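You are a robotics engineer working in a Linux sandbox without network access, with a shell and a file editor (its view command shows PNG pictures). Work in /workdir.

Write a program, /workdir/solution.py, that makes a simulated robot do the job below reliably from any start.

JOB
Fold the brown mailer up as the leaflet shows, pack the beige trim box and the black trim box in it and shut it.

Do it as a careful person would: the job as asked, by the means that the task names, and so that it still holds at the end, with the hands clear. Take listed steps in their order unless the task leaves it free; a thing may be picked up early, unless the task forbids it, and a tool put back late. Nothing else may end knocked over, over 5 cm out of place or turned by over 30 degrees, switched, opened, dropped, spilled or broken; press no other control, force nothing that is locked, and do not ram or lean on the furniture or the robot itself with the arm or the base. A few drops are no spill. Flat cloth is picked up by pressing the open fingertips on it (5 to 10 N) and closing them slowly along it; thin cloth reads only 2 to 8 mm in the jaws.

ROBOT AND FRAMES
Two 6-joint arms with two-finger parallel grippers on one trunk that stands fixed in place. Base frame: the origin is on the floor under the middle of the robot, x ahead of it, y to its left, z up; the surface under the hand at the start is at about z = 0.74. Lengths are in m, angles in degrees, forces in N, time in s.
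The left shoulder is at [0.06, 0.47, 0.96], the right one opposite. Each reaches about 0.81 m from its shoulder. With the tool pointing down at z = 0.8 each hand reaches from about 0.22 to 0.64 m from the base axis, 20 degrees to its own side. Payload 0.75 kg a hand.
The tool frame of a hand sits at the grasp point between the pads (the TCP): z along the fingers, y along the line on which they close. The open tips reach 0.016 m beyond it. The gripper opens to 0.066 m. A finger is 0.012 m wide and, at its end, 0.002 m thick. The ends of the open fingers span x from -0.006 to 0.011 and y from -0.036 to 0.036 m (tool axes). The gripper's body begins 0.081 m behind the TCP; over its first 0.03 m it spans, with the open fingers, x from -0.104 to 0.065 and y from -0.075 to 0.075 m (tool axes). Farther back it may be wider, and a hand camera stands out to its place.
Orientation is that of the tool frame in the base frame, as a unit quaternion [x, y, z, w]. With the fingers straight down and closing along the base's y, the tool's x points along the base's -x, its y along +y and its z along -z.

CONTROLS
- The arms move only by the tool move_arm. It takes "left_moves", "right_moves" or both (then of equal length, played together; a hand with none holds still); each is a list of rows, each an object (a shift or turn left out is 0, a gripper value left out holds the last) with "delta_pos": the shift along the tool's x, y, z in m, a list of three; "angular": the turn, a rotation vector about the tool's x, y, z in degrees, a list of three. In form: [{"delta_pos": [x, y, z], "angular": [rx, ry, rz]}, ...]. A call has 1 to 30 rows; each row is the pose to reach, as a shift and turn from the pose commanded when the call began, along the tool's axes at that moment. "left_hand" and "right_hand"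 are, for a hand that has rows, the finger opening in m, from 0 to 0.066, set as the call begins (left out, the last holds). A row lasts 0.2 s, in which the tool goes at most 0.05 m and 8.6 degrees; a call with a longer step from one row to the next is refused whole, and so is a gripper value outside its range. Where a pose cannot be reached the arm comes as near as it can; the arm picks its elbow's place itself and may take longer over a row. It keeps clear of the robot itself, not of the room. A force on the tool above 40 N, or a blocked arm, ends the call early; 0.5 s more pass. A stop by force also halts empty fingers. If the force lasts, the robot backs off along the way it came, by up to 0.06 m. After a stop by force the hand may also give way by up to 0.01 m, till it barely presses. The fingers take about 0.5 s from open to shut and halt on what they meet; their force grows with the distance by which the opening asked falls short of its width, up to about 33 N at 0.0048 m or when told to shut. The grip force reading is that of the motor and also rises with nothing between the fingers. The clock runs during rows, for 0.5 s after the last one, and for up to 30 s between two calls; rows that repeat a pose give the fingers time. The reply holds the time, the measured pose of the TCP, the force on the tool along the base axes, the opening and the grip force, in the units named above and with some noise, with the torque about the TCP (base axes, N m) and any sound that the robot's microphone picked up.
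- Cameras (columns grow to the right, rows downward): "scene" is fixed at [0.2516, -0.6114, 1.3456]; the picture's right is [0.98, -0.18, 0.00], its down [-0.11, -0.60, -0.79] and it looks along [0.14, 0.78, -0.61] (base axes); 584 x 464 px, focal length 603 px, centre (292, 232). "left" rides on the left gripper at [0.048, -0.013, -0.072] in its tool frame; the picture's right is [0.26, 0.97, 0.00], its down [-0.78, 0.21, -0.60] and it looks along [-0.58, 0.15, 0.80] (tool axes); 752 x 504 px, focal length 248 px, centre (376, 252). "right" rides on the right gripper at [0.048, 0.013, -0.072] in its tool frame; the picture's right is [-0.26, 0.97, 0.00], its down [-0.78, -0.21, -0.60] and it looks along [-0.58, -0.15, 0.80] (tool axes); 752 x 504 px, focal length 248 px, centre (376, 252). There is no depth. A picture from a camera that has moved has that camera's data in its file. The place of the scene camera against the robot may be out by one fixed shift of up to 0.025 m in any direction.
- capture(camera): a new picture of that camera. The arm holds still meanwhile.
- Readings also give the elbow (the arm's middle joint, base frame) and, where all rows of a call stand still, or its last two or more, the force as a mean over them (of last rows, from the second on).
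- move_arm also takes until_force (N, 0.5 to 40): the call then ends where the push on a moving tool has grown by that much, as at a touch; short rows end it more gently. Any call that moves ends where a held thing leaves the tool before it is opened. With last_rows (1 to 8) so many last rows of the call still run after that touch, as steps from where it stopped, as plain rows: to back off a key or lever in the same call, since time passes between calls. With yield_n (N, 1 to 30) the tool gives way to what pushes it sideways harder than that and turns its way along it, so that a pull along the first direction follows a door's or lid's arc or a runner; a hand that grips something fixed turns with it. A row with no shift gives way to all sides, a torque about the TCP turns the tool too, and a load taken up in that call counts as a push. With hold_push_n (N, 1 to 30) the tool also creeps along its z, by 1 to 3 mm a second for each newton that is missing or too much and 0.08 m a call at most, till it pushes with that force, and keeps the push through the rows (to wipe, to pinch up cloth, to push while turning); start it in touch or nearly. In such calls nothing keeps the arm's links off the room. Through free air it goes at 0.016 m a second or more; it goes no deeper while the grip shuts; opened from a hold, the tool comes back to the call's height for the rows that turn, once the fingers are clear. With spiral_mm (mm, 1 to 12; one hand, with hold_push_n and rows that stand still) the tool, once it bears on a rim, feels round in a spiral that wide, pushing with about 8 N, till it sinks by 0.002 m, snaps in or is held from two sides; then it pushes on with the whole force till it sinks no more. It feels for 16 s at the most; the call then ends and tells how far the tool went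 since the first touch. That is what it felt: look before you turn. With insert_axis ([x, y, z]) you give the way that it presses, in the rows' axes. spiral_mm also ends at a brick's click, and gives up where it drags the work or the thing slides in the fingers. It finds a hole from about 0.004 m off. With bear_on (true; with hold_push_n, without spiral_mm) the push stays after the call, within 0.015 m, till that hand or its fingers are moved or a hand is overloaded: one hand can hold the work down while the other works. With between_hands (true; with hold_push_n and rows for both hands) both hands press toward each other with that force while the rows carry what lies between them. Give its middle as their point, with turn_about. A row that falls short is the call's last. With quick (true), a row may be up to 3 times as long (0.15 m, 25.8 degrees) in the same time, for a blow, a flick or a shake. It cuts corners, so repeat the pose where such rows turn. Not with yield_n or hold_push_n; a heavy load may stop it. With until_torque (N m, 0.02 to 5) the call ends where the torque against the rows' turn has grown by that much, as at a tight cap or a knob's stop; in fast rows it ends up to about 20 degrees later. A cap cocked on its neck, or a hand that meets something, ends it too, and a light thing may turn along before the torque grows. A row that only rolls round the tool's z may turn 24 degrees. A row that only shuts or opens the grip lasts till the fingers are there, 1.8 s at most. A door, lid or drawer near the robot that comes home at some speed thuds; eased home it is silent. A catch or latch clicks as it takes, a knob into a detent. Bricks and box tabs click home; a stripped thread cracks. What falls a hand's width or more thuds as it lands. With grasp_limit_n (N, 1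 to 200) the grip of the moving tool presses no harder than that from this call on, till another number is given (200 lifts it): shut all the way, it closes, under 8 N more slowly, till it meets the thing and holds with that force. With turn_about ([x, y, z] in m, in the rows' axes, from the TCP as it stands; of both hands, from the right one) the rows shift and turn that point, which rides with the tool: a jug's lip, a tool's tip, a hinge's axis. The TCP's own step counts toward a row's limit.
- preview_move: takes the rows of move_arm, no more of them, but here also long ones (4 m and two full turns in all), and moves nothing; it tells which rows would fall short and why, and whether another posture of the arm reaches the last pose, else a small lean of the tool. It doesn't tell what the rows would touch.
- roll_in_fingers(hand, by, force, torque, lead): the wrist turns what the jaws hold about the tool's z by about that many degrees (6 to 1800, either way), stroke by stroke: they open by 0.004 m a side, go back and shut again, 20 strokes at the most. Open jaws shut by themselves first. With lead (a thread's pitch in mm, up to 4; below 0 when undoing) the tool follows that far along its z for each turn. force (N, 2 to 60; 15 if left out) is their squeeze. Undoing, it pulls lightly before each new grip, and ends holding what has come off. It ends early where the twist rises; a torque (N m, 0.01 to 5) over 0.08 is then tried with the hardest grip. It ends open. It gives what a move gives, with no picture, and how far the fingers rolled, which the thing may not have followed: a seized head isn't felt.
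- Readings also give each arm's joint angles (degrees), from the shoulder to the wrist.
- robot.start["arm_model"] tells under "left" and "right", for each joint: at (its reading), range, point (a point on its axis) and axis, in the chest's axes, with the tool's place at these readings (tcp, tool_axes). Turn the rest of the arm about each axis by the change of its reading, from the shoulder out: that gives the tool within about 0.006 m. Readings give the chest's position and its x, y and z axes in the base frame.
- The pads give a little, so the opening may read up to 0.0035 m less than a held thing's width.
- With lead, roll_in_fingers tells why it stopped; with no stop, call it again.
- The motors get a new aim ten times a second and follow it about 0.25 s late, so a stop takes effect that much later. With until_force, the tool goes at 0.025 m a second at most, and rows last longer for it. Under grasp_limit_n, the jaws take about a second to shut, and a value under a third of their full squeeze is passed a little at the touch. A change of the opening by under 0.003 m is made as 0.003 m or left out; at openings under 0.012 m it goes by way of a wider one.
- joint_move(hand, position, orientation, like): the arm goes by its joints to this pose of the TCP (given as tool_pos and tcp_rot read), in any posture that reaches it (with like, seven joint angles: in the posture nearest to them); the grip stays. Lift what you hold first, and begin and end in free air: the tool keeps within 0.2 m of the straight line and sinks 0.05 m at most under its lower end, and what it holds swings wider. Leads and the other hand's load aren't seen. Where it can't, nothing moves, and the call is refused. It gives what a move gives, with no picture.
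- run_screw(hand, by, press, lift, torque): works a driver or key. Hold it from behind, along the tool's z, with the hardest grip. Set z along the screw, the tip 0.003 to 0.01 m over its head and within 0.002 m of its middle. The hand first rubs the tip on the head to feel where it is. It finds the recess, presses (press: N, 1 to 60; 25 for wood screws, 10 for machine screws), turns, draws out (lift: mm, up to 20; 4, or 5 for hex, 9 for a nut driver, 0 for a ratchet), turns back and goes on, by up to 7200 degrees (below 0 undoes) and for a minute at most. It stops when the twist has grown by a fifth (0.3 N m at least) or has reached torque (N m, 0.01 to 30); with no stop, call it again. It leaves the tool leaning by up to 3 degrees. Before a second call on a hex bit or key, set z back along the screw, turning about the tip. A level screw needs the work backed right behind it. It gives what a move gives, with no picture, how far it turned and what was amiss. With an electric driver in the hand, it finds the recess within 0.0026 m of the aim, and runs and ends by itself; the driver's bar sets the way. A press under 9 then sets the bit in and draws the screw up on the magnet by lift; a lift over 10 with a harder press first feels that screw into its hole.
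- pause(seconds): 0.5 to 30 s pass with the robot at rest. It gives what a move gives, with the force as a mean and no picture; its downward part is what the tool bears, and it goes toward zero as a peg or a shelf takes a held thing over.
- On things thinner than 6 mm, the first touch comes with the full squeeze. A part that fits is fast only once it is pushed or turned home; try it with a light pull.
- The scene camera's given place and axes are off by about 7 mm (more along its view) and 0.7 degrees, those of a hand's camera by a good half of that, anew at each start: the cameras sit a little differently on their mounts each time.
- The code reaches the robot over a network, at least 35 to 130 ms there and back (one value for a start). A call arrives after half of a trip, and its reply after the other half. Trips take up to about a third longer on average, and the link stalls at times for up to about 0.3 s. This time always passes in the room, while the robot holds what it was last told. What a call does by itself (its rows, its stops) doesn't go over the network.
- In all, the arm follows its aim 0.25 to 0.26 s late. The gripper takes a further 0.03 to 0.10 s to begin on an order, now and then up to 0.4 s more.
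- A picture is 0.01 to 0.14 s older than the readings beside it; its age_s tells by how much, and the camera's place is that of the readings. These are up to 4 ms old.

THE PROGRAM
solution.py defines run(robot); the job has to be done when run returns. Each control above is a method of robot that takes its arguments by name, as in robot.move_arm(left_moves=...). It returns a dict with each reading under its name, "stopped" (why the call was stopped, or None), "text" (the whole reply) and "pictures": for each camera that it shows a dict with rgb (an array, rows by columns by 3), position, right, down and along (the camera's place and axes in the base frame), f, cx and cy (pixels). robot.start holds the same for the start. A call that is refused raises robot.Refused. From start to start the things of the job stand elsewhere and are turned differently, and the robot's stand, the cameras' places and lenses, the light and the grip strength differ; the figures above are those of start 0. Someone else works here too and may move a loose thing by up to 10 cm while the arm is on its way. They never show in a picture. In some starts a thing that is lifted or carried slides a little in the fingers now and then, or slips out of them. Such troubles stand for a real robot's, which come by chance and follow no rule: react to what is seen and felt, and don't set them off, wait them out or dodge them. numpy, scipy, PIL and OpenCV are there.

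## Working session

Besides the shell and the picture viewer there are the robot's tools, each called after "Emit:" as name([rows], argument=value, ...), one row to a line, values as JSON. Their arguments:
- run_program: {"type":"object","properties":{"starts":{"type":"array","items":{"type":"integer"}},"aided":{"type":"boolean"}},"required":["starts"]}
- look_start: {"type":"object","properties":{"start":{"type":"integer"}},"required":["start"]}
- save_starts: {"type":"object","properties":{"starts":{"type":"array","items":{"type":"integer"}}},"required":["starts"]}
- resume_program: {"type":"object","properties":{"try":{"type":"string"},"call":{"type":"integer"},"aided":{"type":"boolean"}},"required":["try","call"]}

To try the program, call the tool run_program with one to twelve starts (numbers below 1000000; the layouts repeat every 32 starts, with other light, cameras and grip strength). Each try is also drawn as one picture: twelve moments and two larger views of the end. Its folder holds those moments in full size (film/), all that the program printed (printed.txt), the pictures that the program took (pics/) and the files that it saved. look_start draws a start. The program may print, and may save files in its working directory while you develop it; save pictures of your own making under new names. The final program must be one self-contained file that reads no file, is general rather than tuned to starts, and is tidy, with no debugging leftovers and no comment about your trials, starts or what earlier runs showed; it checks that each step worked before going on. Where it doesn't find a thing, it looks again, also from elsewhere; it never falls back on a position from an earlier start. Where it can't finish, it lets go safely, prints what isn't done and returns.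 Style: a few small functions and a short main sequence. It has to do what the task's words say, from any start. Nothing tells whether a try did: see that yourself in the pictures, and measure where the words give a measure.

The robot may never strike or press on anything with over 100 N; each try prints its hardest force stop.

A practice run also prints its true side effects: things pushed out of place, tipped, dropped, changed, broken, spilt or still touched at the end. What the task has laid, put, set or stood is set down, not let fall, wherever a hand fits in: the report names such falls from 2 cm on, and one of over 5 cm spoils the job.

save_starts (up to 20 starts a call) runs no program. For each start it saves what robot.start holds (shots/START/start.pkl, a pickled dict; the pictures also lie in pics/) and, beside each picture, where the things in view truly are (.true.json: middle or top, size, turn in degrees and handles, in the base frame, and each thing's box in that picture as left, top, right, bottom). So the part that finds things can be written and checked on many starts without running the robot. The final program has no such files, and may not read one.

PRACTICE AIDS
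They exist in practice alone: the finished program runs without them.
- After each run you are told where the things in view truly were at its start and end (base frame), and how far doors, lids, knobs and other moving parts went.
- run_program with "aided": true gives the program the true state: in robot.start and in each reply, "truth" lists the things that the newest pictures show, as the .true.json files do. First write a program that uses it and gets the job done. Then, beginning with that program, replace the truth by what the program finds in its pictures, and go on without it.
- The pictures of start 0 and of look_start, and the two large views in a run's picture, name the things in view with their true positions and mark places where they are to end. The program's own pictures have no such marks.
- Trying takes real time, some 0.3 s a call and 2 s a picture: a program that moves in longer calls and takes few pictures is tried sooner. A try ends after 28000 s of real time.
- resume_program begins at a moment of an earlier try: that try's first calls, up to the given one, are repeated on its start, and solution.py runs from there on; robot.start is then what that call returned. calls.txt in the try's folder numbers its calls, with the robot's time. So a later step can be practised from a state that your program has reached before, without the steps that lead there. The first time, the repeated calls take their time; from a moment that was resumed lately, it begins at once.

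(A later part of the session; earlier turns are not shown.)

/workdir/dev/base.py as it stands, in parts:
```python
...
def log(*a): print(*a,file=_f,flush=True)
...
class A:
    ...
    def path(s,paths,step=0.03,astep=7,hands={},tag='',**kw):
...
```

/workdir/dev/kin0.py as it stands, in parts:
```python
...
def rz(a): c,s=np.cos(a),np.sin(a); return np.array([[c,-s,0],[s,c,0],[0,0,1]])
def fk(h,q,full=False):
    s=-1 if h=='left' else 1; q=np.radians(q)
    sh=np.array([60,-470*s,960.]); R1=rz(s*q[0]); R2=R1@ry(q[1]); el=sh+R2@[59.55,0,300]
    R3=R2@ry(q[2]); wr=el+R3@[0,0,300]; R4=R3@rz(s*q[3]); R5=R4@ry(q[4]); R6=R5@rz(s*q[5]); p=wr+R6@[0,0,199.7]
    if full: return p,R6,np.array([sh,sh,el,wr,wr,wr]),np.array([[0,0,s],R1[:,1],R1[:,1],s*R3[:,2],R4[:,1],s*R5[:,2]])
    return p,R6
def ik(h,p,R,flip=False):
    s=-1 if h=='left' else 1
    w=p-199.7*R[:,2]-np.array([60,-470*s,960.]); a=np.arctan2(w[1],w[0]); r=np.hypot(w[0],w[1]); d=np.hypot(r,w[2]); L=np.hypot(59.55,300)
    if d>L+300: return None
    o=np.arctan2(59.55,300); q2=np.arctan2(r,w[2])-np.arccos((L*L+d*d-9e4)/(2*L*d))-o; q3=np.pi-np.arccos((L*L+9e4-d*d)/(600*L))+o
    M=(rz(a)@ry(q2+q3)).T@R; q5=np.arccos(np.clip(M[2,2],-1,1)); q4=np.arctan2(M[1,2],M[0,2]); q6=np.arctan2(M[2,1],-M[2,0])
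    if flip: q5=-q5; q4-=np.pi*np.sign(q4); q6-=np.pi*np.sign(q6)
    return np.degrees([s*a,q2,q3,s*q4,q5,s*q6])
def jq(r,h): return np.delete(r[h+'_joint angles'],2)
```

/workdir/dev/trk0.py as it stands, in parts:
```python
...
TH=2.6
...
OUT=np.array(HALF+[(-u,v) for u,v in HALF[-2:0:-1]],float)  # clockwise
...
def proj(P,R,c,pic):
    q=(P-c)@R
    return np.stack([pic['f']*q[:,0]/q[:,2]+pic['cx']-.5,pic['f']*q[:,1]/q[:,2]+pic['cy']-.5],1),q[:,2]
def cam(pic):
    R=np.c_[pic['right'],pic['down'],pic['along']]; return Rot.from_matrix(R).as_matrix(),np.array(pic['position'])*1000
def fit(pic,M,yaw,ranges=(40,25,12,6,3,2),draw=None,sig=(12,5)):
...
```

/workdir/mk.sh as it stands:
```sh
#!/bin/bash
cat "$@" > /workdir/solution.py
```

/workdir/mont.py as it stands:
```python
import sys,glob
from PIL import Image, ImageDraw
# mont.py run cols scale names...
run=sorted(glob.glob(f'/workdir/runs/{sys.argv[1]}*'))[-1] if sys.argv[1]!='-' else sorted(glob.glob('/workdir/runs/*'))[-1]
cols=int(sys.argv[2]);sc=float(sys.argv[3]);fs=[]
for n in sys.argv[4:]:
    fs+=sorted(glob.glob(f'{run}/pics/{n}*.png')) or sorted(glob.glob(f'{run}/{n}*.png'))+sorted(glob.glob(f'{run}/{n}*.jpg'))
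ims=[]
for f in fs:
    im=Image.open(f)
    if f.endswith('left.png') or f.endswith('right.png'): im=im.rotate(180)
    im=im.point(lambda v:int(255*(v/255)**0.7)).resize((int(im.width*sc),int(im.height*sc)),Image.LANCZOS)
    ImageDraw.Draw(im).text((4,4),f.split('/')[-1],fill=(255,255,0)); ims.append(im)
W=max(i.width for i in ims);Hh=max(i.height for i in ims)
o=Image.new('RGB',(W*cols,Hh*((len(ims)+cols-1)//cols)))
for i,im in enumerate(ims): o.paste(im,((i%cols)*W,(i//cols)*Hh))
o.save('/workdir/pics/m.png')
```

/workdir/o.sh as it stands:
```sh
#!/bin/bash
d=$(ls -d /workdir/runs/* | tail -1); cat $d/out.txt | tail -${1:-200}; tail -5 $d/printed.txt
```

```bash
cd /workdir; grep -v cap runs/006*/out.txt | grep "\['" | cut -c1-330 | head; cat > t3.py <<'E'
import sys; sys.path.insert(0,'dev')
from trk0 import *
from kin0 import *
import glob
run=sys.argv[1]
L,M=pickle.load(open(glob.glob(f'runs/{run}*/log.pkl')[0],'rb'))
out=[]
for i,e in enumerate(L):
    m=[t for t in e['truth'] if t['name']=='brown mailer']
    if not m: continue
    m=m[0]; F=fit(e['pic'],m['centre'],m['yaw'])
    if F is None or F['n']<70: print(i,'none'); continue
    h=e['cam']; Q=Rot.from_quat(e['r'][h+'_tcp_rot']).as_matrix(); p=np.array(e['r'][h+'_tool_pos'])*1000; R0,c0=cam(e['pic'])
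    out.append(dict(h=h,i=i,q=jq(e['r'],h),p=p,Q=Q,R0=R0,c0=c0,R=F['Rm']@F['R'],c=F['Rm']@F['c']+[m['centre'][0]*1000,m['centre'][1]*1000,740],n=F['n'],rms=F['rms'],sd=F['sd'],M=m))
pickle.dump(out,open(f'cal{run}.pkl','wb'))
np.set_printoptions(suppress=True,precision=2,linewidth=200)
for o in out[::3]: print(o['h'][0],o['i'],o['n'],round(o['rms'],2),o['q'],o['Q'].T@(o['c0']-o['p']),o['Q'].T@(o['c']-o['c0']),Rot.from_matrix(o['Q'].T@o['R']@o['R0'].T@o['Q']).as_rotvec(degrees=True))
E
python3 t3.py 006
```

```text
l 0 153 0.13 [ 54.4  20.7 114.4 -43.2  34.3  45.3] [ 47.05 -12.95 -72.03] [  1.43 -12.89  -5.86] [ 0.25 -2.63  2.95]
l 3 155 0.21 [ 55.8  34.4  71.7   8.5  66.6 -73.9] [ 47.97 -11.91 -72.45] [-4.33  0.82 -2.79] [-1.96  2.3   2.14]
l 6 283 0.27 [ 44.5  46.3  54.1  -2.9  87.  -80.2] [ 48.15 -12.02 -73.18] [-7.69  0.07 -5.14] [-2.53  3.21  0.93]
l 9 182 0.18 [ 54.1  35.1  69.3   0.2  60.8 -40.1] [ 47.77 -11.83 -72.42] [-2.42 -5.33 -1.83] [-2.88  0.11  2.43]
l 12 203 0.21 [ 63.8  24.9  92.8 -18.   26.8  20.6] [ 47.63 -12.39 -71.57] [ 5.38 -9.93 -3.08] [ 0.5  -2.36  3.35]
l 15 168 0.14 [ 66.2  25.   93.5 -34.5  61.6  33.7] [ 48.16 -12.15 -72.36] [ -0.22 -13.06  -6.4 ] [-1.34 -3.32  1.89]
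l 18 213 0.16 [ 57.2  17.3 114.3 -12.8  23.3  20.1] [ 48.11 -12.03 -72.16] [  3.89 -12.02  -1.45] [-0.15 -1.93  3.43]
l 21 184 0.27 [41.3 31.2 76.7 11.8 62.9 26.9] [ 47.64 -13.51 -72.38] [11.46 -8.88  4.11] [-2.27 -2.81  2.12]
l 24 164 0.32 [60.3 44.6 61.5  1.2 73.6 -6.1] [ 46.63 -12.46 -72.93] [ 0.4  -9.94  1.82] [-3.31 -1.31  1.56]
l 27 275 0.27 [ 43.3  20.3  98.8  -3.4  34.9 -74.8] [ 48.17 -12.31 -72.03] [-8.69  1.41 -4.88] [-2.11  0.9   3.23]
r 30 163 0.41 [ 57.5  50.1  56.5 -27.9  70.8 -21.2] [ 48.01  11.43 -72.6 ] [13.91 -7.65 11.84] [-5.18  1.6   2.46]
r 33 273 0.21 [ 41.1  11.  112.4  18.   45.   -8.4] [ 47.74  12.89 -72.93] [-3.39 -8.01 -1.35] [-3.82  2.28  3.9 ]
r 36 156 0.25 [ 45.8  29.2 107.4  51.4  21.9 -23.7] [ 47.15  12.32 -72.85] [-10.48  -4.6   -1.11] [-3.08  1.64  4.68]
r 39 149 0.17 [50.3 30.7 95.5 -3.3 47.8  0.4] [ 48.29  12.3  -73.31] [  1.1  -11.3    1.53] [-3.36  3.16  4.09]
r 42 197 0.23 [35.4 30.7 87.1 27.5 53.1  3.2] [ 47.88  12.88 -72.71] [-7.89 -5.47 -6.33] [-3.4   3.13  3.22]
r 45 147 0.27 [ 67.7  46.8  52.7 -14.7  84.1 -51.8] [ 48.97  11.36 -73.22] [14.41 -1.61  7.93] [-5.37 -1.37  1.84]
r 48 162 0.18 [ 38.1  20.3 108.7  34.5  17.8  16.9] [ 47.43  13.39 -73.08] [-10.84  -2.8    3.1 ] [-0.39  2.69  4.68]
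r 51 157 0.15 [ 64.1  38.9  78.3 -15.7  60.2  52.7] [ 47.05  12.3  -72.63] [ -7.82 -13.51   3.65] [0.4  5.27 3.45]
r 54 194 0.24 [ 66.4  32.2  87.9 -30.3  53.5  99.5] [ 47.16  13.01 -72.19] [-15.59  -8.95  11.13] [4.41 2.84 3.9 ]
r 57 141 0.21 [ 57.7  43.3  77.2 -25.2  27.7  40. ] [ 46.75  11.86 -72.35] [ -1.14 -22.22   5.5 ] [0.74 3.5  4.59]
```

```bash
cd /workdir; cat > t4.py <<'E'
import sys; sys.path.insert(0,'dev')
from kin0 import *
import pickle
from scipy.optimize import least_squares
np.set_printoptions(suppress=True,precision=2,linewidth=200)
D=pickle.load(open(f'cal{sys.argv[1]}.pkl','rb'))
def grav(h,q):
    p,R,pts,ax=fk(h,q,True); sh,el,wr=pts[0],pts[2],pts[3]
    ms=[(0.8,(sh+el)/2+(el-sh)*.2,1),(0.32,el+(wr-el)*.35,2),(0.42,el+(wr-el)*.85,3),(0.115,wr+R[:,2]*45,4),(0.6,wr+R@[-15,0,100],5)]
    tau=np.zeros(6)
    for m,c,j in ms: tau[:j+1]+=(ax[:j+1]*np.cross((c-pts[:j+1])/1000,[0,0,-9.81*m])).sum(1)
    return tau
for h in ('left','right'):
    d=[o for o in D if o['h']==h]
    Rc=Rot.from_matrix([o['Q'].T@o['R0'] for o in d]).mean().as_matrix(); pc=np.mean([o['Q'].T@(o['c0']-o['p']) for o in d],0)
    print(h,pc,Rc.T.round(3).tolist())
    pc=np.array([48,-13 if h=='left' else 13,-72.])
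    for o in d:
        Q=o['R0']@Rc.T; o['qq']=ik(h,o['c0']-Q@pc,Q); o['g']=grav(h,o['qq'])
    def model(x,o):
        p,R=fk(h,o['qq']+x[:6]+x[12:18]*o['g']+x[18:24]*np.tanh(o['g']/0.05))
        return p+R@(pc+x[6:9]),R@Rot.from_rotvec(x[9:12],degrees=True).as_matrix()@Rc
    for name,sg in (('offs',[5]*6+[3]*3+[.5]*3+[1e-4]*12),('flex',[5]*6+[3]*3+[.5]*3+[5]*6+[1e-4]*6),('flex+play',[5]*6+[3]*3+[.5]*3+[5]*6+[2]*6)):
        sg=np.array(sg)
        def res(x):
            r=[]
            for o in d:
                c,R=model(x,o); r+=list((c-o['c'])/1.0)+list(Rot.from_matrix(R@o['R'].T).as_rotvec(degrees=True)/.3)
            return np.r_[r,x/sg]
        s=least_squares(res,np.zeros(24),loss='soft_l1'); r=s.fun[:-24].reshape(-1,6)*[1,1,1,.3,.3,.3]
        print(name,'off',s.x[:6],'mount',s.x[6:12],'flex',s.x[12:18],'play',s.x[18:],'\n  rms',np.sqrt((r**2).mean(0)),'mean',r.mean(0))
    for o,rr in list(zip(d,r))[:14]: print('   ',o['i'],rr,o['g'])
E
python3 t4.py 006
```

```text
left [ 47.78 -12.65 -72.3 ] [[0.256, 0.967, -0.001], [-0.776, 0.205, -0.597], [-0.577, 0.154, 0.802]]
offs off [ 1.87  0.27  0.16 -3.36 -1.91  1.22] mount [ 4.76 -1.21 -4.85 -0.21 -0.06 -0.  ] flex [ 0. -0.  0.  0. -0. -0.] play [ 0.  0.  0.  0. -0. -0.] 
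  rms [1.62 1.61 0.82 0.2  0.2  0.26] mean [ 0.24 -0.07  0.03  0.01  0.08 -0.08]
flex off [ 1.88  0.55 -0.7  -3.33 -1.84  1.22] mount [ 4.35 -1.08 -4.71 -0.27 -0.13 -0.  ] flex [-0.   -0.04  0.29  0.99 -0.37 -2.54] play [ 0.  0. -0. -0. -0. -0.] 
  rms [1.59 1.44 0.91 0.26 0.18 0.21] mean [ 0.08 -0.06 -0.03  0.    0.08 -0.06]
flex+play off [ 1.88  0.47 -0.61 -3.33 -1.84  1.22] mount [ 4.37 -1.07 -4.72 -0.27 -0.12 -0.  ] flex [-0.   -0.05  0.3   1.08 -0.32 -0.2 ] play [ 0.    0.08 -0.1  -0.03 -0.03 -0.18] 
  rms [1.58 1.44 0.92 0.27 0.18 0.2 ] mean [ 0.07 -0.05 -0.04 -0.    0.07 -0.06]
    0 [ 0.69  0.72 -0.15 -0.32 -0.02 -0.35] [ 0.    5.93  2.73  0.18  0.07 -0.03]
    1 [-0.28 -0.4   0.15  0.35 -0.08  0.03] [ 0.    8.47  3.47 -0.31  0.07  0.04]
    2 [ 0.9   0.32  0.47  0.07 -0.14 -0.14] [ 0.    7.22  3.09  0.12  0.03 -0.02]
    3 [-1.85  0.34 -1.55 -0.13 -0.23  0.22] [ 0.    7.8   3.46 -0.16  0.1  -0.01]
    4 [ 1.79 -0.08 -0.02  0.    0.14  0.01] [ 0.    8.48  3.36 -0.05 -0.07  0.01]
    5 [1.47 0.03 0.08 0.01 0.15 0.01] [ 0.    8.55  3.34 -0.05 -0.08  0.01]
    6 [1.7  0.05 0.14 0.02 0.16 0.02] [ 0.    8.48  3.36 -0.05 -0.07  0.01]
    7 [-2.53 -1.64 -1.22 -0.22  0.01  0.2 ] [ 0.    7.95  3.51  0.03  0.29 -0.04]
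    8 [ 0.13  1.07 -0.12  0.26  0.01 -0.12] [ 0.    6.95  3.08 -0.27  0.01  0.01]
    9 [-1.42 -1.88 -0.35  0.13 -0.13  0.25] [ 0.    7.99  3.61 -0.06  0.23 -0.01]
    10 [ 0.86  2.44 -0.47 -0.38 -0.07 -0.28] [ 0.    6.17  3.07  0.16  0.06 -0.03]
    11 [-2.76 -2.07  0.22  0.17  0.08  0.22] [ 0.    7.03  3.5   0.08  0.41 -0.01]
    12 [-2.84 -2.98  0.18  0.26  0.04  0.24] [ 0.    7.1   3.53  0.09  0.41 -0.01]
    13 [-2.33 -1.08  0.25  0.01  0.14  0.08] [ 0.    7.14  3.44  0.09  0.39 -0.01]
right [ 47.59  12.58 -72.82] [[-0.255, 0.967, -0.001], [-0.775, -0.205, -0.597], [-0.578, -0.152, 0.802]]
offs off [-2.45  0.58 -1.35  4.23  3.96 -1.21] mount [-0.43 -1.92  4.46 -0.32  0.16  0.02] flex [ 0. -0. -0. -0.  0.  0.] play [ 0.  0. -0. -0.  0.  0.] 
  rms [0.97 1.79 0.86 0.47 0.3  0.27] mean [-0.39 -0.08  0.07 -0.11 -0.15 -0.16]
flex off [-2.49  1.31 -1.47  4.33  3.8  -1.32] mount [-0.3  -1.75  4.29 -0.29  0.15  0.02] flex [ 0.   -0.09  0.02 -0.56  0.99  1.79] play [-0.  0. -0.  0.  0.  0.] 
  rms [0.9  1.65 0.75 0.53 0.23 0.27] mean [-0.28 -0.   -0.   -0.1  -0.1  -0.13]
flex+play off [-2.48  1.12 -1.37  4.36  3.74 -1.32] mount [-0.27 -1.87  4.38 -0.27  0.16  0.02] flex [ 0.   -0.09  0.05 -1.21  0.52  0.34] play [ 0.    0.18 -0.21  0.13  0.19  0.15] 
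  rms [0.89 1.66 0.75 0.52 0.22 0.27] mean [-0.29  0.01  0.01 -0.1  -0.1  -0.13]
    30 [-0.31  0.1   2.24 -0.87  0.33 -0.42] [ 0.    8.78  3.47  0.23  0.08 -0.04]
    31 [-0.51  0.65 -0.75 -0.66 -0.14 -0.2 ] [ 0.    7.29  3.07  0.13  0.12 -0.03]
    32 [-1.2  -0.82  0.22 -0.11 -0.07 -0.14] [ 0.    7.44  3.29 -0.12  0.05 -0.  ]
    33 [-1.56  1.13  0.83 -0.19  0.   -0.04] [ 0.    5.42  3.14 -0.11  0.19  0.02]
    34 [ 0.19  0.07 -0.96  0.17 -0.28 -0.2 ] [ 0.    6.63  2.82 -0.1   0.16  0.04]
    35 [ 0.46  0.14 -0.54  0.16 -0.27 -0.16] [ 0.    6.74  2.79 -0.1   0.16  0.04]
    36 [ 0.72 -0.2  -0.98  0.12 -0.31 -0.1 ] [ 0.    6.69  2.77 -0.1   0.15  0.04]
    37 [-0.26 -0.32  1.3  -0.17  0.23  0.05] [ 0.    8.54  3.32  0.35 -0.02 -0.04]
    38 [-1.52 -0.23  0.01 -0.38 -0.36 -0.3 ] [ 0.    8.08  3.65 -0.12  0.34 -0.01]
    39 [-1.04 -0.47  0.31 -0.15  0.22  0.08] [ 0.    7.    2.97  0.02  0.15 -0.  ]
    40 [ 0.02  2.48 -0.64 -0.26 -0.19 -0.12] [ 0.    7.3   3.36 -0.13  0.28  0.01]
    41 [-1.33 -2.51 -0.96  0.64 -0.36 -0.26] [ 0.    7.24  3.33 -0.18  0.15  0.04]
    42 [-1.11 -2.04 -0.49  0.6  -0.34 -0.26] [ 0.    7.33  3.3  -0.18  0.14  0.04]
    43 [-1.22 -2.09 -0.9   0.57 -0.33 -0.27] [ 0.    7.23  3.32 -0.19  0.15  0.04]
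```

```bash
cd /workdir; cat > t5.py <<'E'
import sys; sys.path.insert(0,'dev')
from kin0 import *
import pickle,glob
np.set_printoptions(suppress=True,precision=2,linewidth=200)
L,M=pickle.load(open(glob.glob('runs/006*/log.pkl')[0],'rb'))
for h in ('left','right'):
  prev=None; rows=[]
  for m in M:
    if m['h']!=h: continue
    r=m['r'];q=jq(r,h);p,R,pts,ax=fk(h,q,True)
    c=(m['cmd'][0]*1000,Rot.from_quat(m['cmd'][1]))
    qc=ik(h,c[0],c[1].as_matrix())
    if prev is not None:
        pb=c[0]+(prev[0]-c[0])*.2; Rb=c[1]*Rot.from_rotvec((c[1].inv()*prev[1]).as_rotvec()*.2)
        v=qc-ik(h,pb,Rb.as_matrix())
        tau=(ax*(np.cross(p-pts,r[h+'_wrist_force'])/1000+r[h+'_torque'])).sum(1)
        rows.append((v,q-qc,tau))
    prev=c
  v,dq,tau=map(np.array,zip(*rows))
  for j in range(6):
    pos=v[:,j]>0.3; neg=v[:,j]<-0.3
    print(h,j,'pos %.2f+-%.2f neg %.2f+-%.2f'%(dq[pos,j].mean(),dq[pos,j].std(),dq[neg,j].mean(),dq[neg,j].std()),'tau pos %.2f+-%.2f neg %.2f+-%.2f'%(tau[pos,j].mean(),tau[pos,j].std(),tau[neg,j].mean(),tau[neg,j].std()), np.polyfit(np.radians(dq[:,j]),tau[:,j],1))
E
python3 t5.py
cat > t6.py <<'E'
import sys; sys.path.insert(0,'dev')
from trk0 import *
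import glob
L,M=pickle.load(open(glob.glob('runs/006*/log.pkl')[0],'rb'))
S=4
U,V=np.meshgrid(np.arange(0,230*S)/S,np.arange(290*S,-125*S,-1)/S)
acc=np.zeros(U.shape+(3,));W=np.zeros(U.shape)
for e in L:
    m=[t for t in e['truth'] if t['name']=='brown mailer']
    if not m: continue
    F=fit(e['pic'],m[0]['centre'],m[0]['yaw'])
    if F is None or F['n']<120: continue
    for sg in (1,-1):
        P=np.stack([sg*U,V,0*U+TH],-1).reshape(-1,3); x,d=proj(P,F['R'],F['c'],e['pic'])
        im=cv2.remap(e['pic']['rgb'],x[:,0].reshape(U.shape).astype('f4'),x[:,1].reshape(U.shape).astype('f4'),cv2.INTER_CUBIC)
        r=np.linalg.norm(P-F['c'],axis=1)
        w=((d>20)*(F['c'][2]/r)**3*(150/r)**3).reshape(U.shape)*cv2.erode((im.max(2)>70).astype('u1'),np.ones((9,9)))
        acc+=im*w[...,None];W+=w
im=(acc/(W[...,None]+1e-9)).astype('u1')
for p in OUT:
    if p[0]>=0: cv2.circle(im,(int(p[0]*S),int((290-p[1])*S)),2,(255,0,0),-1)
cv2.imwrite('pics/avg.png',im[...,::-1])
E
python3 t6.py
```

```text
left 0 pos -0.20+-0.15 neg 0.11+-0.15 tau pos -0.08+-0.41 neg 0.29+-0.49 [48.02  0.09]
left 1 pos -0.71+-0.23 neg 0.67+-0.39 tau pos 0.42+-0.91 neg 0.23+-0.44 [13.52  0.46]
left 2 pos -0.32+-0.28 neg 0.67+-0.30 tau pos -2.34+-0.59 neg 2.46+-1.05 [208.43  -0.52]
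left 3 pos -0.15+-0.61 neg 0.51+-0.41 tau pos -0.01+-0.16 neg -0.02+-0.18 [-1.62 -0.01]
left 4 pos -0.30+-0.20 neg 0.28+-0.28 tau pos 0.94+-1.63 neg -0.92+-1.39 [-76.63   0.06]
left 5 pos -0.51+-0.46 neg 0.40+-0.46 tau pos -0.06+-0.04 neg 0.07+-0.03 [4.37 0.01]
right 0 pos -0.18+-0.18 neg 0.14+-0.13 tau pos -0.05+-0.76 neg 0.01+-0.56 [15.58 -0.01]
right 1 pos -0.16+-0.34 neg 1.16+-0.42 tau pos 0.53+-0.61 neg 0.96+-0.74 [27.56  0.52]
right 2 pos -0.51+-0.21 neg 0.40+-0.29 tau pos -1.94+-0.51 neg 2.47+-0.51 [206.81   0.53]
right 3 pos -1.15+-0.48 neg -0.53+-0.42 tau pos 0.01+-0.19 neg -0.03+-0.21 [-4.68 -0.08]
right 4 pos -0.02+-0.26 neg 0.45+-0.28 tau pos 1.08+-1.27 neg -0.75+-1.05 [-65.19   0.53]
right 5 pos 0.07+-0.46 neg 0.82+-0.40 tau pos -0.07+-0.05 neg 0.07+-0.05 [ 4.69 -0.03]
```

View /workdir/pics/avg.png

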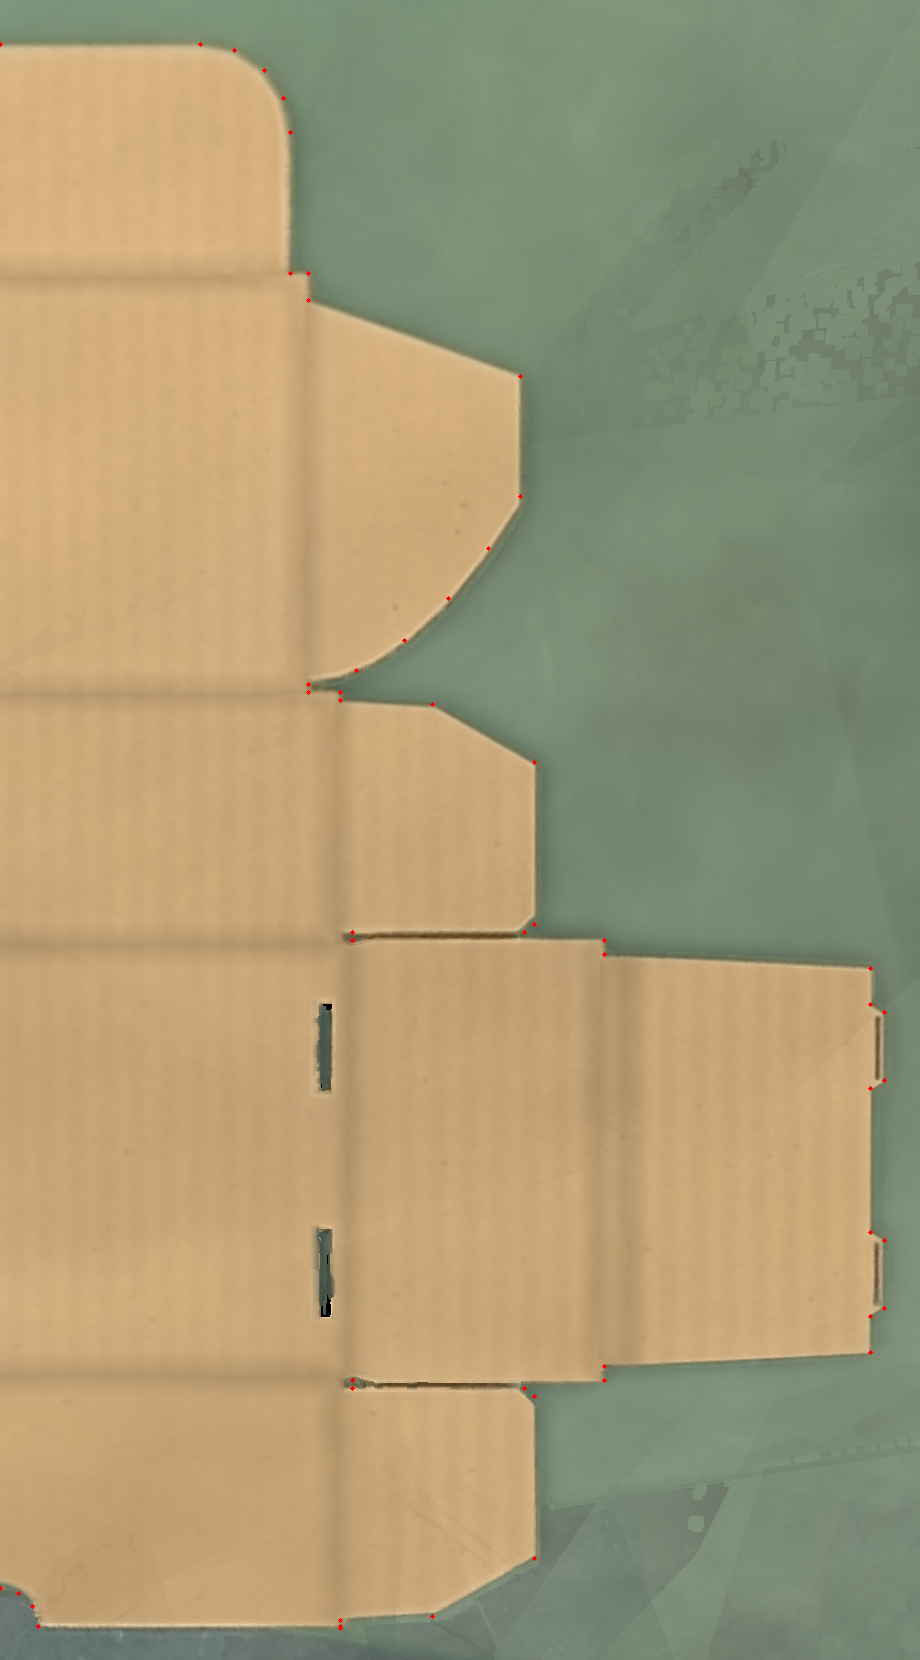

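```bash
cd /workdir; cat > dev/base.py <<'E'
import numpy as np, pickle, cv2
np.set_printoptions(suppress=True,precision=2,linewidth=200)
H=('left','right')
_f=open('out.txt','w')
def log(*a): print(*a,file=_f,flush=True)
def pose(r,h): return np.array(r[h+'_tool_pos'])*1000, Rot.from_quat(r[h+'_tcp_rot']).as_matrix()
def tool(z,y):
    z=np.array(z,float);z/=np.linalg.norm(z);y=np.array(y,float);y=y-z*(y@z);y/=np.linalg.norm(y)
    return np.c_[np.cross(y,z),y,z]
def cs(a): return np.cos(np.radians(a)),np.sin(np.radians(a))
def rv(R): return Rot.from_matrix(R).as_rotvec(degrees=True)
def vr(v): return Rot.from_rotvec(v,degrees=True).as_matrix()
TIP=np.array([2.5,0,16])
BAND=np.array([.15,.62,.44,.3,.25,.4])
OFF={'left':np.array([1.87,0.27,0.16,-3.36,-1.91,1.22]),'right':np.array([-2.45,0.58,-1.35,4.23,3.96,-1.21])}
class A:
    def __init__(s,robot):
        s.robot=robot; s.r=robot.start; s.log=[]; s.moves=[]
        s.cmd={h:pose(s.r,h) for h in H}; s.off={h:TIP for h in H}
        s.aim={h:s.true(h) for h in H}; s.dir={h:np.zeros(6) for h in H}; s.q={h:jq(s.r,h) for h in H}
        s.T={}; s.upd(s.r); s.ff=1
    def sync(s):
        for h in H:
            s.r=s.robot.joint_move(hand=h,position=s.r[h+'_tool_pos'],orientation=s.r[h+'_tcp_rot'],like=s.r[h+'_joint angles']) if not setattr(s,'tmp',pose(s.r,h)) else 0
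            s.cmd[h]=s.tmp; log('sync',pose(s.r,h)[0]-s.tmp[0],rv(pose(s.r,h)[1]@s.tmp[1].T),s.r['t'])
    def true(s,h): return fk(h,jq(s.r,h)+OFF[h])
    def upd(s,r):
        s.now={}
        for t in r.get('truth',[]):
            s.T[t['name']]=t; s.now[t['name']]=t
    def ang(s):
        m=s.T['brown mailer']
        return ' '.join(f"{''.join(w[0] for w in k.split()[2:]) if k.split()[-1]!='wing' else k.split()[2][0]+'W'}={t['now']:.1f}" for k,t in sorted(s.now.items()) if 'now' in t and abs(t['now'])>0.25)+' M=%d,%d,%d %d t%d'%(*np.round(np.array(m['centre'])*1000),m['yaw'],m['tilt'])
    def cap(s,c,tag=''):
        r=s.robot.capture(camera=c); s.upd(r); s.log.append(dict(tag=tag,cam=c,pic=r['pictures'][c],r={k:v for k,v in s.r.items() if k!='pictures'},truth=r.get('truth')))
        log('  cap',c,tag,s.ang()); return r['pictures'][c]
    def save(s): pickle.dump((s.log,s.moves),open('log.pkl','wb'))
    def pause(s,t):
        s.r=s.robot.pause(seconds=t); s.upd(s.r); log('pause',t,s.loc(s.tip('left')),s.loc(s.tip('right')),s.ang())
    def path(s,paths,step=30,astep=7,hands={},tag='',**kw):
        n=len(next(iter(paths.values()))); rows={h:[] for h in paths}
        prev={h:(s.ctip(h),s.aim[h][1]) for h in paths}
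        for i in range(n):
            tg={h:(np.array(paths[h][i][0],float),paths[h][i][1]) for h in paths}
            k=int(max(max(1,np.ceil(np.linalg.norm(tg[h][0]-prev[h][0])/step-1e-6),np.ceil(np.linalg.norm(rv(prev[h][1].T@tg[h][1]))/astep-1e-6)) for h in paths))
            for h in paths:
                v=rv(prev[h][1].T@tg[h][1])
                for j in range(1,k+1):
                    R=prev[h][1]@vr(v*j/k); p=prev[h][0]+(tg[h][0]-prev[h][0])*j/k-R@s.off[h]
                    qs=[ik(h,p,R,f) for f in (0,1)]
                    if qs[0] is None: log('UNREACH',h,p); s.save(); raise SystemExit
                    q=min(qs,key=lambda q:abs(q-OFF[h]-s.q[h]).sum())-OFF[h]
                    s.dir[h]=np.clip(s.dir[h]+(q-s.q[h])/0.15,-1,1); s.q[h]=q
                    rows[h].append((fk(h,q+s.ff*BAND*s.dir[h]),(p,R)))
            prev=tg
        N=len(next(iter(rows.values())))
        for i in range(0,N,30):
            a={}
            for h in paths:
                p0,R0=s.cmd[h]
                a[h+'_moves']=[dict(delta_pos=list(R0.T@(p-p0)/1000),angular=list(rv(R0.T@R))) for (p,R),_ in rows[h][i:i+30]]
                if h in hands: a[h+'_hand']=hands[h]/1000
            s.r=s.robot.move_arm(**a,**kw); s.upd(s.r)
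            extra=[l for l in s.r['text'].split('\n') if not any(l.startswith(p) for p in ('t:','left_','right_','chest','left joints','right joints'))]
            for h in paths:
                s.cmd[h],s.aim[h]=rows[h][i:i+30][-1]
                s.moves.append(dict(h=h,cmd=s.cmd[h],aim=s.aim[h],dir=s.dir[h],r={k:v for k,v in s.r.items() if k not in('pictures','truth')},kw=kw))
                log(tag,h[0],s.loc(s.tip(h)),'err',np.round(s.Rm().T@(s.tip(h)-s.ctip(h)),1),'F',np.round(s.Rm().T@s.r[h+'_wrist_force']),'q5',round(s.q[h][4]),*extra,s.ang())
                if s.r['stopped'] or 'short' in s.r['text']: s.cmd[h]=pose(s.r,h); s.aim[h]=s.true(h); s.q[h]=jq(s.r,h)
            if s.r['stopped']: break
        return s.r
    def go(s,h,p,R=None,hand=None,**kw):
        return s.path({h:[(p,s.aim[h][1] if R is None else R)]},hands={} if hand is None else {h:hand},**kw)
    def tip(s,h):
        q,Q=s.true(h); return q+Q@s.off[h]
    def ctip(s,h):
        q,Q=s.aim[h]; return q+Q@s.off[h]
    def Rm(s): return rz(np.radians(s.T['brown mailer']['yaw']))
    def c(s): return np.r_[np.array(s.T['brown mailer']['centre'][:2])*1000,740]
    def loc(s,p): return np.round(s.Rm().T@(p-s.c()),1)
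    def P(s,u,v,w): return s.c()+s.Rm()@[u,v,w]
    def D(s,u,v,w): return s.Rm()@[u,v,w]
E
cat > dev/e2.py <<'E'
def run(robot):
    a=A(robot); P,D=a.P,a.D; a.sync()
    RL=tool(D(0.35,0.1,-1),D(0,1,0))
    c,s=cs(30); RR=tool(D(-s,0,-c),D(-c,0,s))
    a.off['right']=np.array([2.5,-33,16])
    a.path({'left':[(P(-60,0,100),RL)],'right':[(P(232,0,100),RR)]},hands={'left':0.0,'right':66},astep=6)
    for t in (0.5,1,2,4,8): a.pause(t)
    a.go('left',P(-60,0,15)); a.go('left',P(-60,0,-6),step=5)
    a.cap('scene')
    a.go('right',P(230,0,15)); a.go('right',P(230,0,-2),step=5); a.cap('right')
    for u in (222,216,210): a.go('right',P(u,0,-1),step=4)
    a.cap('right')
    for an in (2,4,6,10,20,30,45):
        c,s=cs(an); a.go('right',P(88+122*c,0,122*s),step=5)
    a.cap('right'); a.cap('scene')
    def arc(a0,a1,r): return [(P(88+r*cs(x)[0],0,r*cs(x)[1]),RR) for x in np.linspace(a0,a1,int(abs(a1-a0)/5)+2)]
    a.path({'right':arc(45,10,122)}); a.pause(2); a.pause(10)
    a.cap('scene'); a.cap('right')
    a.save()
E
./mk.sh dev/kin0.py dev/base.py dev/e2.py
```

```text
(no output)
```

Emit:
run_program(starts=[18], aided=true)

```text
start 18: the program ran to its end; ended at 60 s after 32 calls; force stops 1, the hardest at 46 N; side effects: ml box is still touched; picture: runs/007_start18/film.png
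truly, at the start (base frame, m): brown mailer middle [0.35, 0.003, 0.741], turned -99.0 degrees; trim box middle [0.355, -0.294, 0.75], turned -82.0 degrees; brown mailer inside top [0.354, 0.003, 0.743], turned -99.0 degrees; trim box middle [0.471, -0.305, 0.75], turned 148.0 degrees; brown mailer front wall middle [0.265, 0.017, 0.741], turned to 0.0 degrees (shut 90.0, open 0.0); brown mailer back wall middle [0.434, -0.01, 0.741], turned to -0.0 degrees (shut 90.0, open 0.0); brown mailer left outer wall middle [0.368, 0.122, 0.741], turned to -0.0 degrees (shut 90.0, open 0.0); brown mailer right outer wall middle [0.331, -0.115, 0.741], turned to -0.0 degrees (shut 90.0, open 0.0); brown mailer left front ear middle [0.283, 0.124, 0.741], turned to -0.0 degrees (shut 90.0, open 0.0); brown mailer left back ear middle [0.449, 0.098, 0.741], turned to 0.0 degrees (shut 90.0, open 0.0); brown mailer right front ear middle [0.25, -0.091, 0.741], turned to -0.0 degrees (shut 90.0, open 0.0); brown mailer right back ear middle [0.416, -0.117, 0.741], turned to 0.0 degrees (shut 90.0, open 0.0); brown mailer left wall top middle [0.373, 0.156, 0.741], turned to 0.0 degrees (shut 90.0, open 0.0); brown mailer right wall top middle [0.326, -0.15, 0.741], turned to 0.0 degrees (shut 90.0, open 0.0); brown mailer lid middle [0.517, -0.023, 0.741], turned to -0.0 degrees (shut 90.0, open 0.0); brown mailer left inner wall middle [0.379, 0.19, 0.741], turned to 0.0 degrees (shut 90.0, open 0.0)
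truly, at the end (base frame, m): brown mailer middle [0.356, -0.004, 0.741], turned -99.0 degrees; trim box middle [0.358, -0.295, 0.75], turned -87.0 degrees; brown mailer inside top [0.36, -0.004, 0.743], turned -99.0 degrees; trim box middle [0.471, -0.305, 0.75], turned 148.0 degrees; brown mailer right inner wall middle [0.327, -0.191, 0.742], turned to -0.0 degrees (shut 90.0, open 0.0); brown mailer left outer wall middle [0.374, 0.115, 0.742], turned to 0.0 degrees (shut 90.0, open 0.0); brown mailer right wall top middle [0.332, -0.157, 0.742], turned to -0.0 degrees (shut 90.0, open 0.0); brown mailer right outer wall middle [0.338, -0.122, 0.742], turned to 0.0 degrees (shut 90.0, open 0.0); brown mailer left wall top middle [0.38, 0.149, 0.742], turned to -0.0 degrees (shut 90.0, open 0.0); brown mailer left front ear middle [0.29, 0.117, 0.742], turned to 0.0 degrees (shut 90.0, open 0.0); brown mailer left back ear middle [0.456, 0.091, 0.742], turned to 0.0 degrees (shut 90.0, open 0.0); brown mailer front wall middle [0.272, 0.009, 0.742], turned to 0.1 degrees (shut 90.0, open 0.0); brown mailer back wall middle [0.441, -0.017, 0.741], turned to -0.0 degrees (shut 90.0, open 0.0); brown mailer left inner wall middle [0.385, 0.183, 0.742], turned to -0.0 degrees (shut 90.0, open 0.0); brown mailer right back ear middle [0.422, -0.124, 0.742], turned to 0.0 degrees (shut 90.0, open 0.0); brown mailer right front ear middle [0.256, -0.098, 0.742], turned to 0.0 degrees (shut 90.0, open 0.0)
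truly, parts that move: brown mailer front wall turns from 90 (shut) to 0 (open) degrees: 0 at the start, 0 to 0.1 on the way, 0.1 at the end; brown mailer back wall turns from 90 (shut) to 0 (open) degrees: -0 at the start, -0 to -0 on the way, -0 at the end; brown mailer left outer wall turns from 90 (shut) to 0 (open) degrees: -0 at the start, -0 to -0 on the way, 0 at the end; brown mailer right outer wall turns from 90 (shut) to 0 (open) degrees: -0 at the start, -0 to 0.1 on the way, 0 at the end; brown mailer left front ear turns from 90 (shut) to 0 (open) degrees: -0 at the start, -0 to -0 on the way, 0 at the end; brown mailer left back ear turns from 90 (shut) to 0 (open) degrees: 0 at the start, 0 to 0 on the way, 0 at the end; brown mailer right front ear turns from 90 (shut) to 0 (open) degrees: -0 at the start, -0 to -0 on the way, 0 at the end; brown mailer right back ear turns from 90 (shut) to 0 (open) degrees: 0 at the start, 0 to 0 on the way, 0 at the end
```

```bash
cd /workdir; ./o.sh; python3 mont.py - 3 0.6 0[0-9][1-9] 0[1-9]0
```

```text
sync [ 0.   0.3 -5.6] [ 0.57  0.23 -0.  ] 0.8
sync [-0.2 -0.2 -2.4] [-0.23  0.34  0.  ] 1.7
 l [-63.7  -4.   88.9] err [ -3.7  -4.  -11.1] F [1. 0. 3.] q5 45  M=350,3,741 -99 t0
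 r [236.9  -3.   93. ] err [ 4.9 -3.  -7. ] F [-1.  1.  4.] q5 28  M=350,3,741 -99 t0
pause 0.5 [-63.9  -4.5  87.6] [237.4  -3.6  91.7]  M=350,3,741 -99 t0
pause 1 [-63.7  -4.6  87.7] [237.4  -3.6  91.7]  M=350,3,741 -99 t0
pause 2 [-64.3  -5.   87.1] [237.4  -3.6  91.7]  M=350,3,741 -99 t0
pause 4 [-64.6  -5.   86.2] [237.6  -4.4  90.7]  M=350,3,741 -99 t0
pause 8 [-65.7  -4.9  85.6] [237.6  -4.4  90.7]  M=350,3,741 -99 t0
 l [-65.4  -4.9   4.8] err [ -5.4  -4.9 -10.2] F [1. 1. 3.] q5 33  M=350,3,741 -99 t0
 l [-65.5  -3.8   3.9] err [0.6 2.2 9.9] F [-12. -13.  32.] q5 31  M=355,-4,741 -99 t0
  cap scene   M=355,-4,741 -99 t0
 r [235.1  -4.5   8.6] err [ 5.1 -4.5 -6.4] F [-1.  0.  4.] q5 19  M=355,-4,741 -99 t0
 r [233.8  -4.5   1.1] err [ 4.6 -3.3  3.1] F [ 2. -1.  6.] q5 18 stops so far: 1, the hardest at 46 N stopped in row 4 (right hand): the force on the tool passed its limit at 46 N (the readings are from after the stop); the commanded pose is now the measured one  M=356,-5,741 -99 t0
  cap right   M=356,-5,741 -99 t0
 r [229.2  -0.8   1. ] err [ 7.2 -0.8  2. ] F [15. -9. 17.] q5 18 stops so far: 1, the hardest at 46 N  M=356,-5,741 -99 t0
 r [224.1   2.5   1. ] err [8.1 2.5 2. ] F [16. -9. 19.] q5 18 stops so far: 1, the hardest at 46 N  M=356,-5,741 -99 t0
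 r [219.2   5.3   1.2] err [9.2 5.3 2.2] F [17. -6. 19.] q5 18 stops so far: 1, the hardest at 46 N  M=356,-5,741 -99 t0
  cap right   M=356,-5,741 -99 t0
 r [214.1  -0.6   4.4] err [ 3.2 -0.8  0.2] F [ 1. -0. -5.] q5 18 stops so far: 1, the hardest at 46 N  M=356,-4,741 -99 t0
 r [212.1  -0.5   9.5] err [ 2.4 -0.5  1. ] F [ 1.  0. -5.] q5 18 stops so far: 1, the hardest at 46 N  M=356,-4,741 -99 t0
 r [209.    1.7  15. ] err [-0.4  1.7  2.2] F [-1.  3. -6.] q5 19 stops so far: 1, the hardest at 46 N  M=356,-4,741 -99 t0
 r [210.3   0.   23.1] err [2.1 0.  1.9] F [-1.  0. -5.] q5 19 stops so far: 1, the hardest at 46 N  M=356,-4,741 -99 t0
 r [205.2  -0.6  43.6] err [ 2.6 -0.6  1.9] F [ 0. -1. -6.] q5 21 stops so far: 1, the hardest at 46 N  M=356,-4,741 -99 t0
 r [197.3  -1.8  60.7] err [ 3.7 -1.8 -0.3] F [ 1.  0. -5.] q5 22 stops so far: 1, the hardest at 46 N  M=356,-4,741 -99 t0
 r [177.9  -2.   86.1] err [ 3.6 -2.  -0.2] F [ 0.  0. -6.] q5 25 stops so far: 1, the hardest at 46 N  M=356,-4,741 -99 t0
  cap right   M=356,-4,741 -99 t0
  cap scene   M=356,-4,741 -99 t0
 r [211.   -0.6  21. ] err [ 2.9 -0.6 -0.2] F [-1. -1.  3.] q5 19 stops so far: 1, the hardest at 46 N  M=356,-4,741 -99 t0
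pause 2 [-64.7  -3.9   4.3] [211.8  -0.8  20.2]  M=356,-4,741 -99 t0
pause 10 [-64.7  -3.9   4.3] [212.7  -1.6  19.2]  M=356,-4,741 -99 t0
  cap scene   M=356,-4,741 -99 t0
  cap right   M=356,-4,741 -99 t0
```

```bash
cd /workdir; python3 - <<'E'
s=open('dev/base.py').read()
s=s.replace("s.T={}; s.upd(s.r); s.ff=1","s.T={}; s.upd(s.r); s.ff=1; s.bias={h:np.zeros(6) for h in H}")
s=s.replace("def path(s,paths,step=30,astep=7,hands={},tag='',**kw):","def path(s,paths,step=30,astep=6,hands={},tag='',free=False,**kw):\n        if free:\n            paths={h:v+v[-1:] for h,v in paths.items()}\n            for h in paths: s.q[h]=jq(s.r,h)")
s=s.replace("fk(h,q+s.ff*BAND*s.dir[h])","fk(h,q-s.bias[h]+s.ff*BAND*s.dir[h])")
s=s.replace("'left joints','right joints'","'left joints','right joints','stops so'")
s=s.replace("            if s.r['stopped']: break\n","            if s.r['stopped']: break\n        if free and not s.r['stopped']:\n            for h in paths:\n                s.bias[h]+=0.7*np.clip(jq(s.r,h)-s.q[h],-1,1)\n                if DBG: log('    dq',jq(s.r,h)-s.q[h],'dir',s.dir[h],'bias',s.bias[h])\n")
s=s.replace("BAND=np.array([.15,.62,.44,.3,.25,.4])","BAND=np.array([.08,.52,.38,.15,.2,.3]); DBG=0")
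s=s.replace("    def tip(s,h):","    def to(s,h,p,R=None,hand=None,tol=1.2,**kw):\n        s.go(h,p,R,hand,free=True,**kw)\n        for i in range(3):\n            if np.linalg.norm(s.tip(h)-p)<tol: break\n            s.go(h,p,free=True)\n    def tip(s,h):")
open('dev/base.py','w').write(s)
E
cat > dev/e2.py <<'E'
DBG=1
def run(robot):
    a=A(robot); P,D=a.P,a.D; a.sync()
    RL=tool(D(0.35,0.1,-1),D(0,1,0))
    c,s=cs(25); RR=tool(D(-s,0,-c),D(-c,0,s))
    a.off['right']=np.array([2.5,-33,16])
    a.path({'left':[(P(-60,0,100),RL)],'right':[(P(226,0,100),RR)]},hands={'left':0.0,'right':66},free=True)
    a.to('left',P(-60,0,12)); a.go('left',P(-60,0,-7),step=3)
    a.cap('scene')
    a.to('right',P(226,0,12)); a.go('right',P(226,0,-1),step=3); a.cap('right')
    for u in (220,214,208): a.go('right',P(u,0,-1),step=3)
    a.cap('right')
    for an in (2,4,6,10,20,30,45):
        c,s=cs(an); a.go('right',P(88+120*c,0,120*s),step=5)
    a.cap('right'); a.cap('scene')
    def arc(a0,a1,r): return [(P(88+r*cs(x)[0],0,r*cs(x)[1]),RR) for x in np.linspace(a0,a1,int(abs(a1-a0)/5)+2)]
    a.path({'right':arc(45,10,120)}); a.pause(2); a.pause(10)
    a.cap('scene'); a.cap('right')
    a.save()
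E
./mk.sh dev/kin0.py dev/base.py dev/e2.py
```

```text
(no output)
```

Emit:
run_program(starts=[18], aided=true)

```text
start 18: the program ran to its end; ended at 47 s after 32 calls; force stops 0; side effects: ml box is still touched; picture: runs/008_start18/film.png
truly, at the start (base frame, m): brown mailer middle [0.35, 0.003, 0.741], turned -99.0 degrees; trim box middle [0.355, -0.294, 0.75], turned -82.0 degrees; brown mailer inside top [0.354, 0.003, 0.743], turned -99.0 degrees; trim box middle [0.471, -0.305, 0.75], turned 148.0 degrees; brown mailer front wall middle [0.265, 0.017, 0.741], turned to 0.0 degrees (shut 90.0, open 0.0); brown mailer back wall middle [0.434, -0.01, 0.741], turned to -0.0 degrees (shut 90.0, open 0.0); brown mailer left outer wall middle [0.368, 0.122, 0.741], turned to -0.0 degrees (shut 90.0, open 0.0); brown mailer right outer wall middle [0.331, -0.115, 0.741], turned to -0.0 degrees (shut 90.0, open 0.0); brown mailer left front ear middle [0.283, 0.124, 0.741], turned to -0.0 degrees (shut 90.0, open 0.0); brown mailer left back ear middle [0.449, 0.098, 0.741], turned to 0.0 degrees (shut 90.0, open 0.0); brown mailer right front ear middle [0.25, -0.091, 0.741], turned to -0.0 degrees (shut 90.0, open 0.0); brown mailer right back ear middle [0.416, -0.117, 0.741], turned to 0.0 degrees (shut 90.0, open 0.0); brown mailer left wall top middle [0.373, 0.156, 0.741], turned to 0.0 degrees (shut 90.0, open 0.0); brown mailer right wall top middle [0.326, -0.15, 0.741], turned to 0.0 degrees (shut 90.0, open 0.0); brown mailer lid middle [0.517, -0.023, 0.741], turned to -0.0 degrees (shut 90.0, open 0.0); brown mailer left inner wall middle [0.379, 0.19, 0.741], turned to 0.0 degrees (shut 90.0, open 0.0)
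truly, at the end (base frame, m): brown mailer middle [0.356, 0.0, 0.741], turned -98.0 degrees; trim box middle [0.355, -0.294, 0.75], turned -82.0 degrees; brown mailer inside top [0.36, 0.0, 0.743], turned -98.0 degrees; trim box middle [0.471, -0.305, 0.75], turned 148.0 degrees; brown mailer right inner wall middle [0.33, -0.187, 0.744], turned to -1.6 degrees (shut 90.0, open 0.0); brown mailer right wall top middle [0.335, -0.153, 0.742], turned to 5.0 degrees (shut 90.0, open 0.0); brown mailer left outer wall middle [0.372, 0.119, 0.741], turned to 0.0 degrees (shut 90.0, open 0.0); brown mailer right outer wall middle [0.34, -0.119, 0.742], turned to 0.0 degrees (shut 90.0, open 0.0); brown mailer left wall top middle [0.377, 0.154, 0.741], turned to -0.0 degrees (shut 90.0, open 0.0); brown mailer left front ear middle [0.287, 0.12, 0.742], turned to 0.0 degrees (shut 90.0, open 0.0); brown mailer left back ear middle [0.454, 0.097, 0.742], turned to 0.0 degrees (shut 90.0, open 0.0); brown mailer front wall middle [0.272, 0.012, 0.742], turned to 0.0 degrees (shut 90.0, open 0.0); brown mailer back wall middle [0.441, -0.011, 0.741], turned to 0.0 degrees (shut 90.0, open 0.0); brown mailer right back ear middle [0.425, -0.119, 0.742], turned to 0.0 degrees (shut 90.0, open 0.0); brown mailer right front ear middle [0.258, -0.096, 0.742], turned to 0.0 degrees (shut 90.0, open 0.0); brown mailer left inner wall middle [0.381, 0.188, 0.741], turned to -0.0 degrees (shut 90.0, open 0.0)
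truly, parts that move: brown mailer front wall turns from 90 (shut) to 0 (open) degrees: 0 at the start, 0 to 0 on the way, 0 at the end; brown mailer back wall turns from 90 (shut) to 0 (open) degrees: -0 at the start, -0 to -0 on the way, 0 at the end; brown mailer left outer wall turns from 90 (shut) to 0 (open) degrees: -0 at the start, -0 to -0 on the way, 0 at the end; brown mailer right outer wall turns from 90 (shut) to 0 (open) degrees: -0 at the start, -0 to 2.7 on the way, 0 at the end; brown mailer left front ear turns from 90 (shut) to 0 (open) degrees: -0 at the start, -0 to -0 on the way, 0 at the end; brown mailer left back ear turns from 90 (shut) to 0 (open) degrees: 0 at the start, 0 to 0 on the way, 0 at the end; brown mailer right front ear turns from 90 (shut) to 0 (open) degrees: -0 at the start, -0 to -0 on the way, 0 at the end; brown mailer right back ear turns from 90 (shut) to 0 (open) degrees: 0 at the start, 0 to 0 on the way, 0 at the end
```

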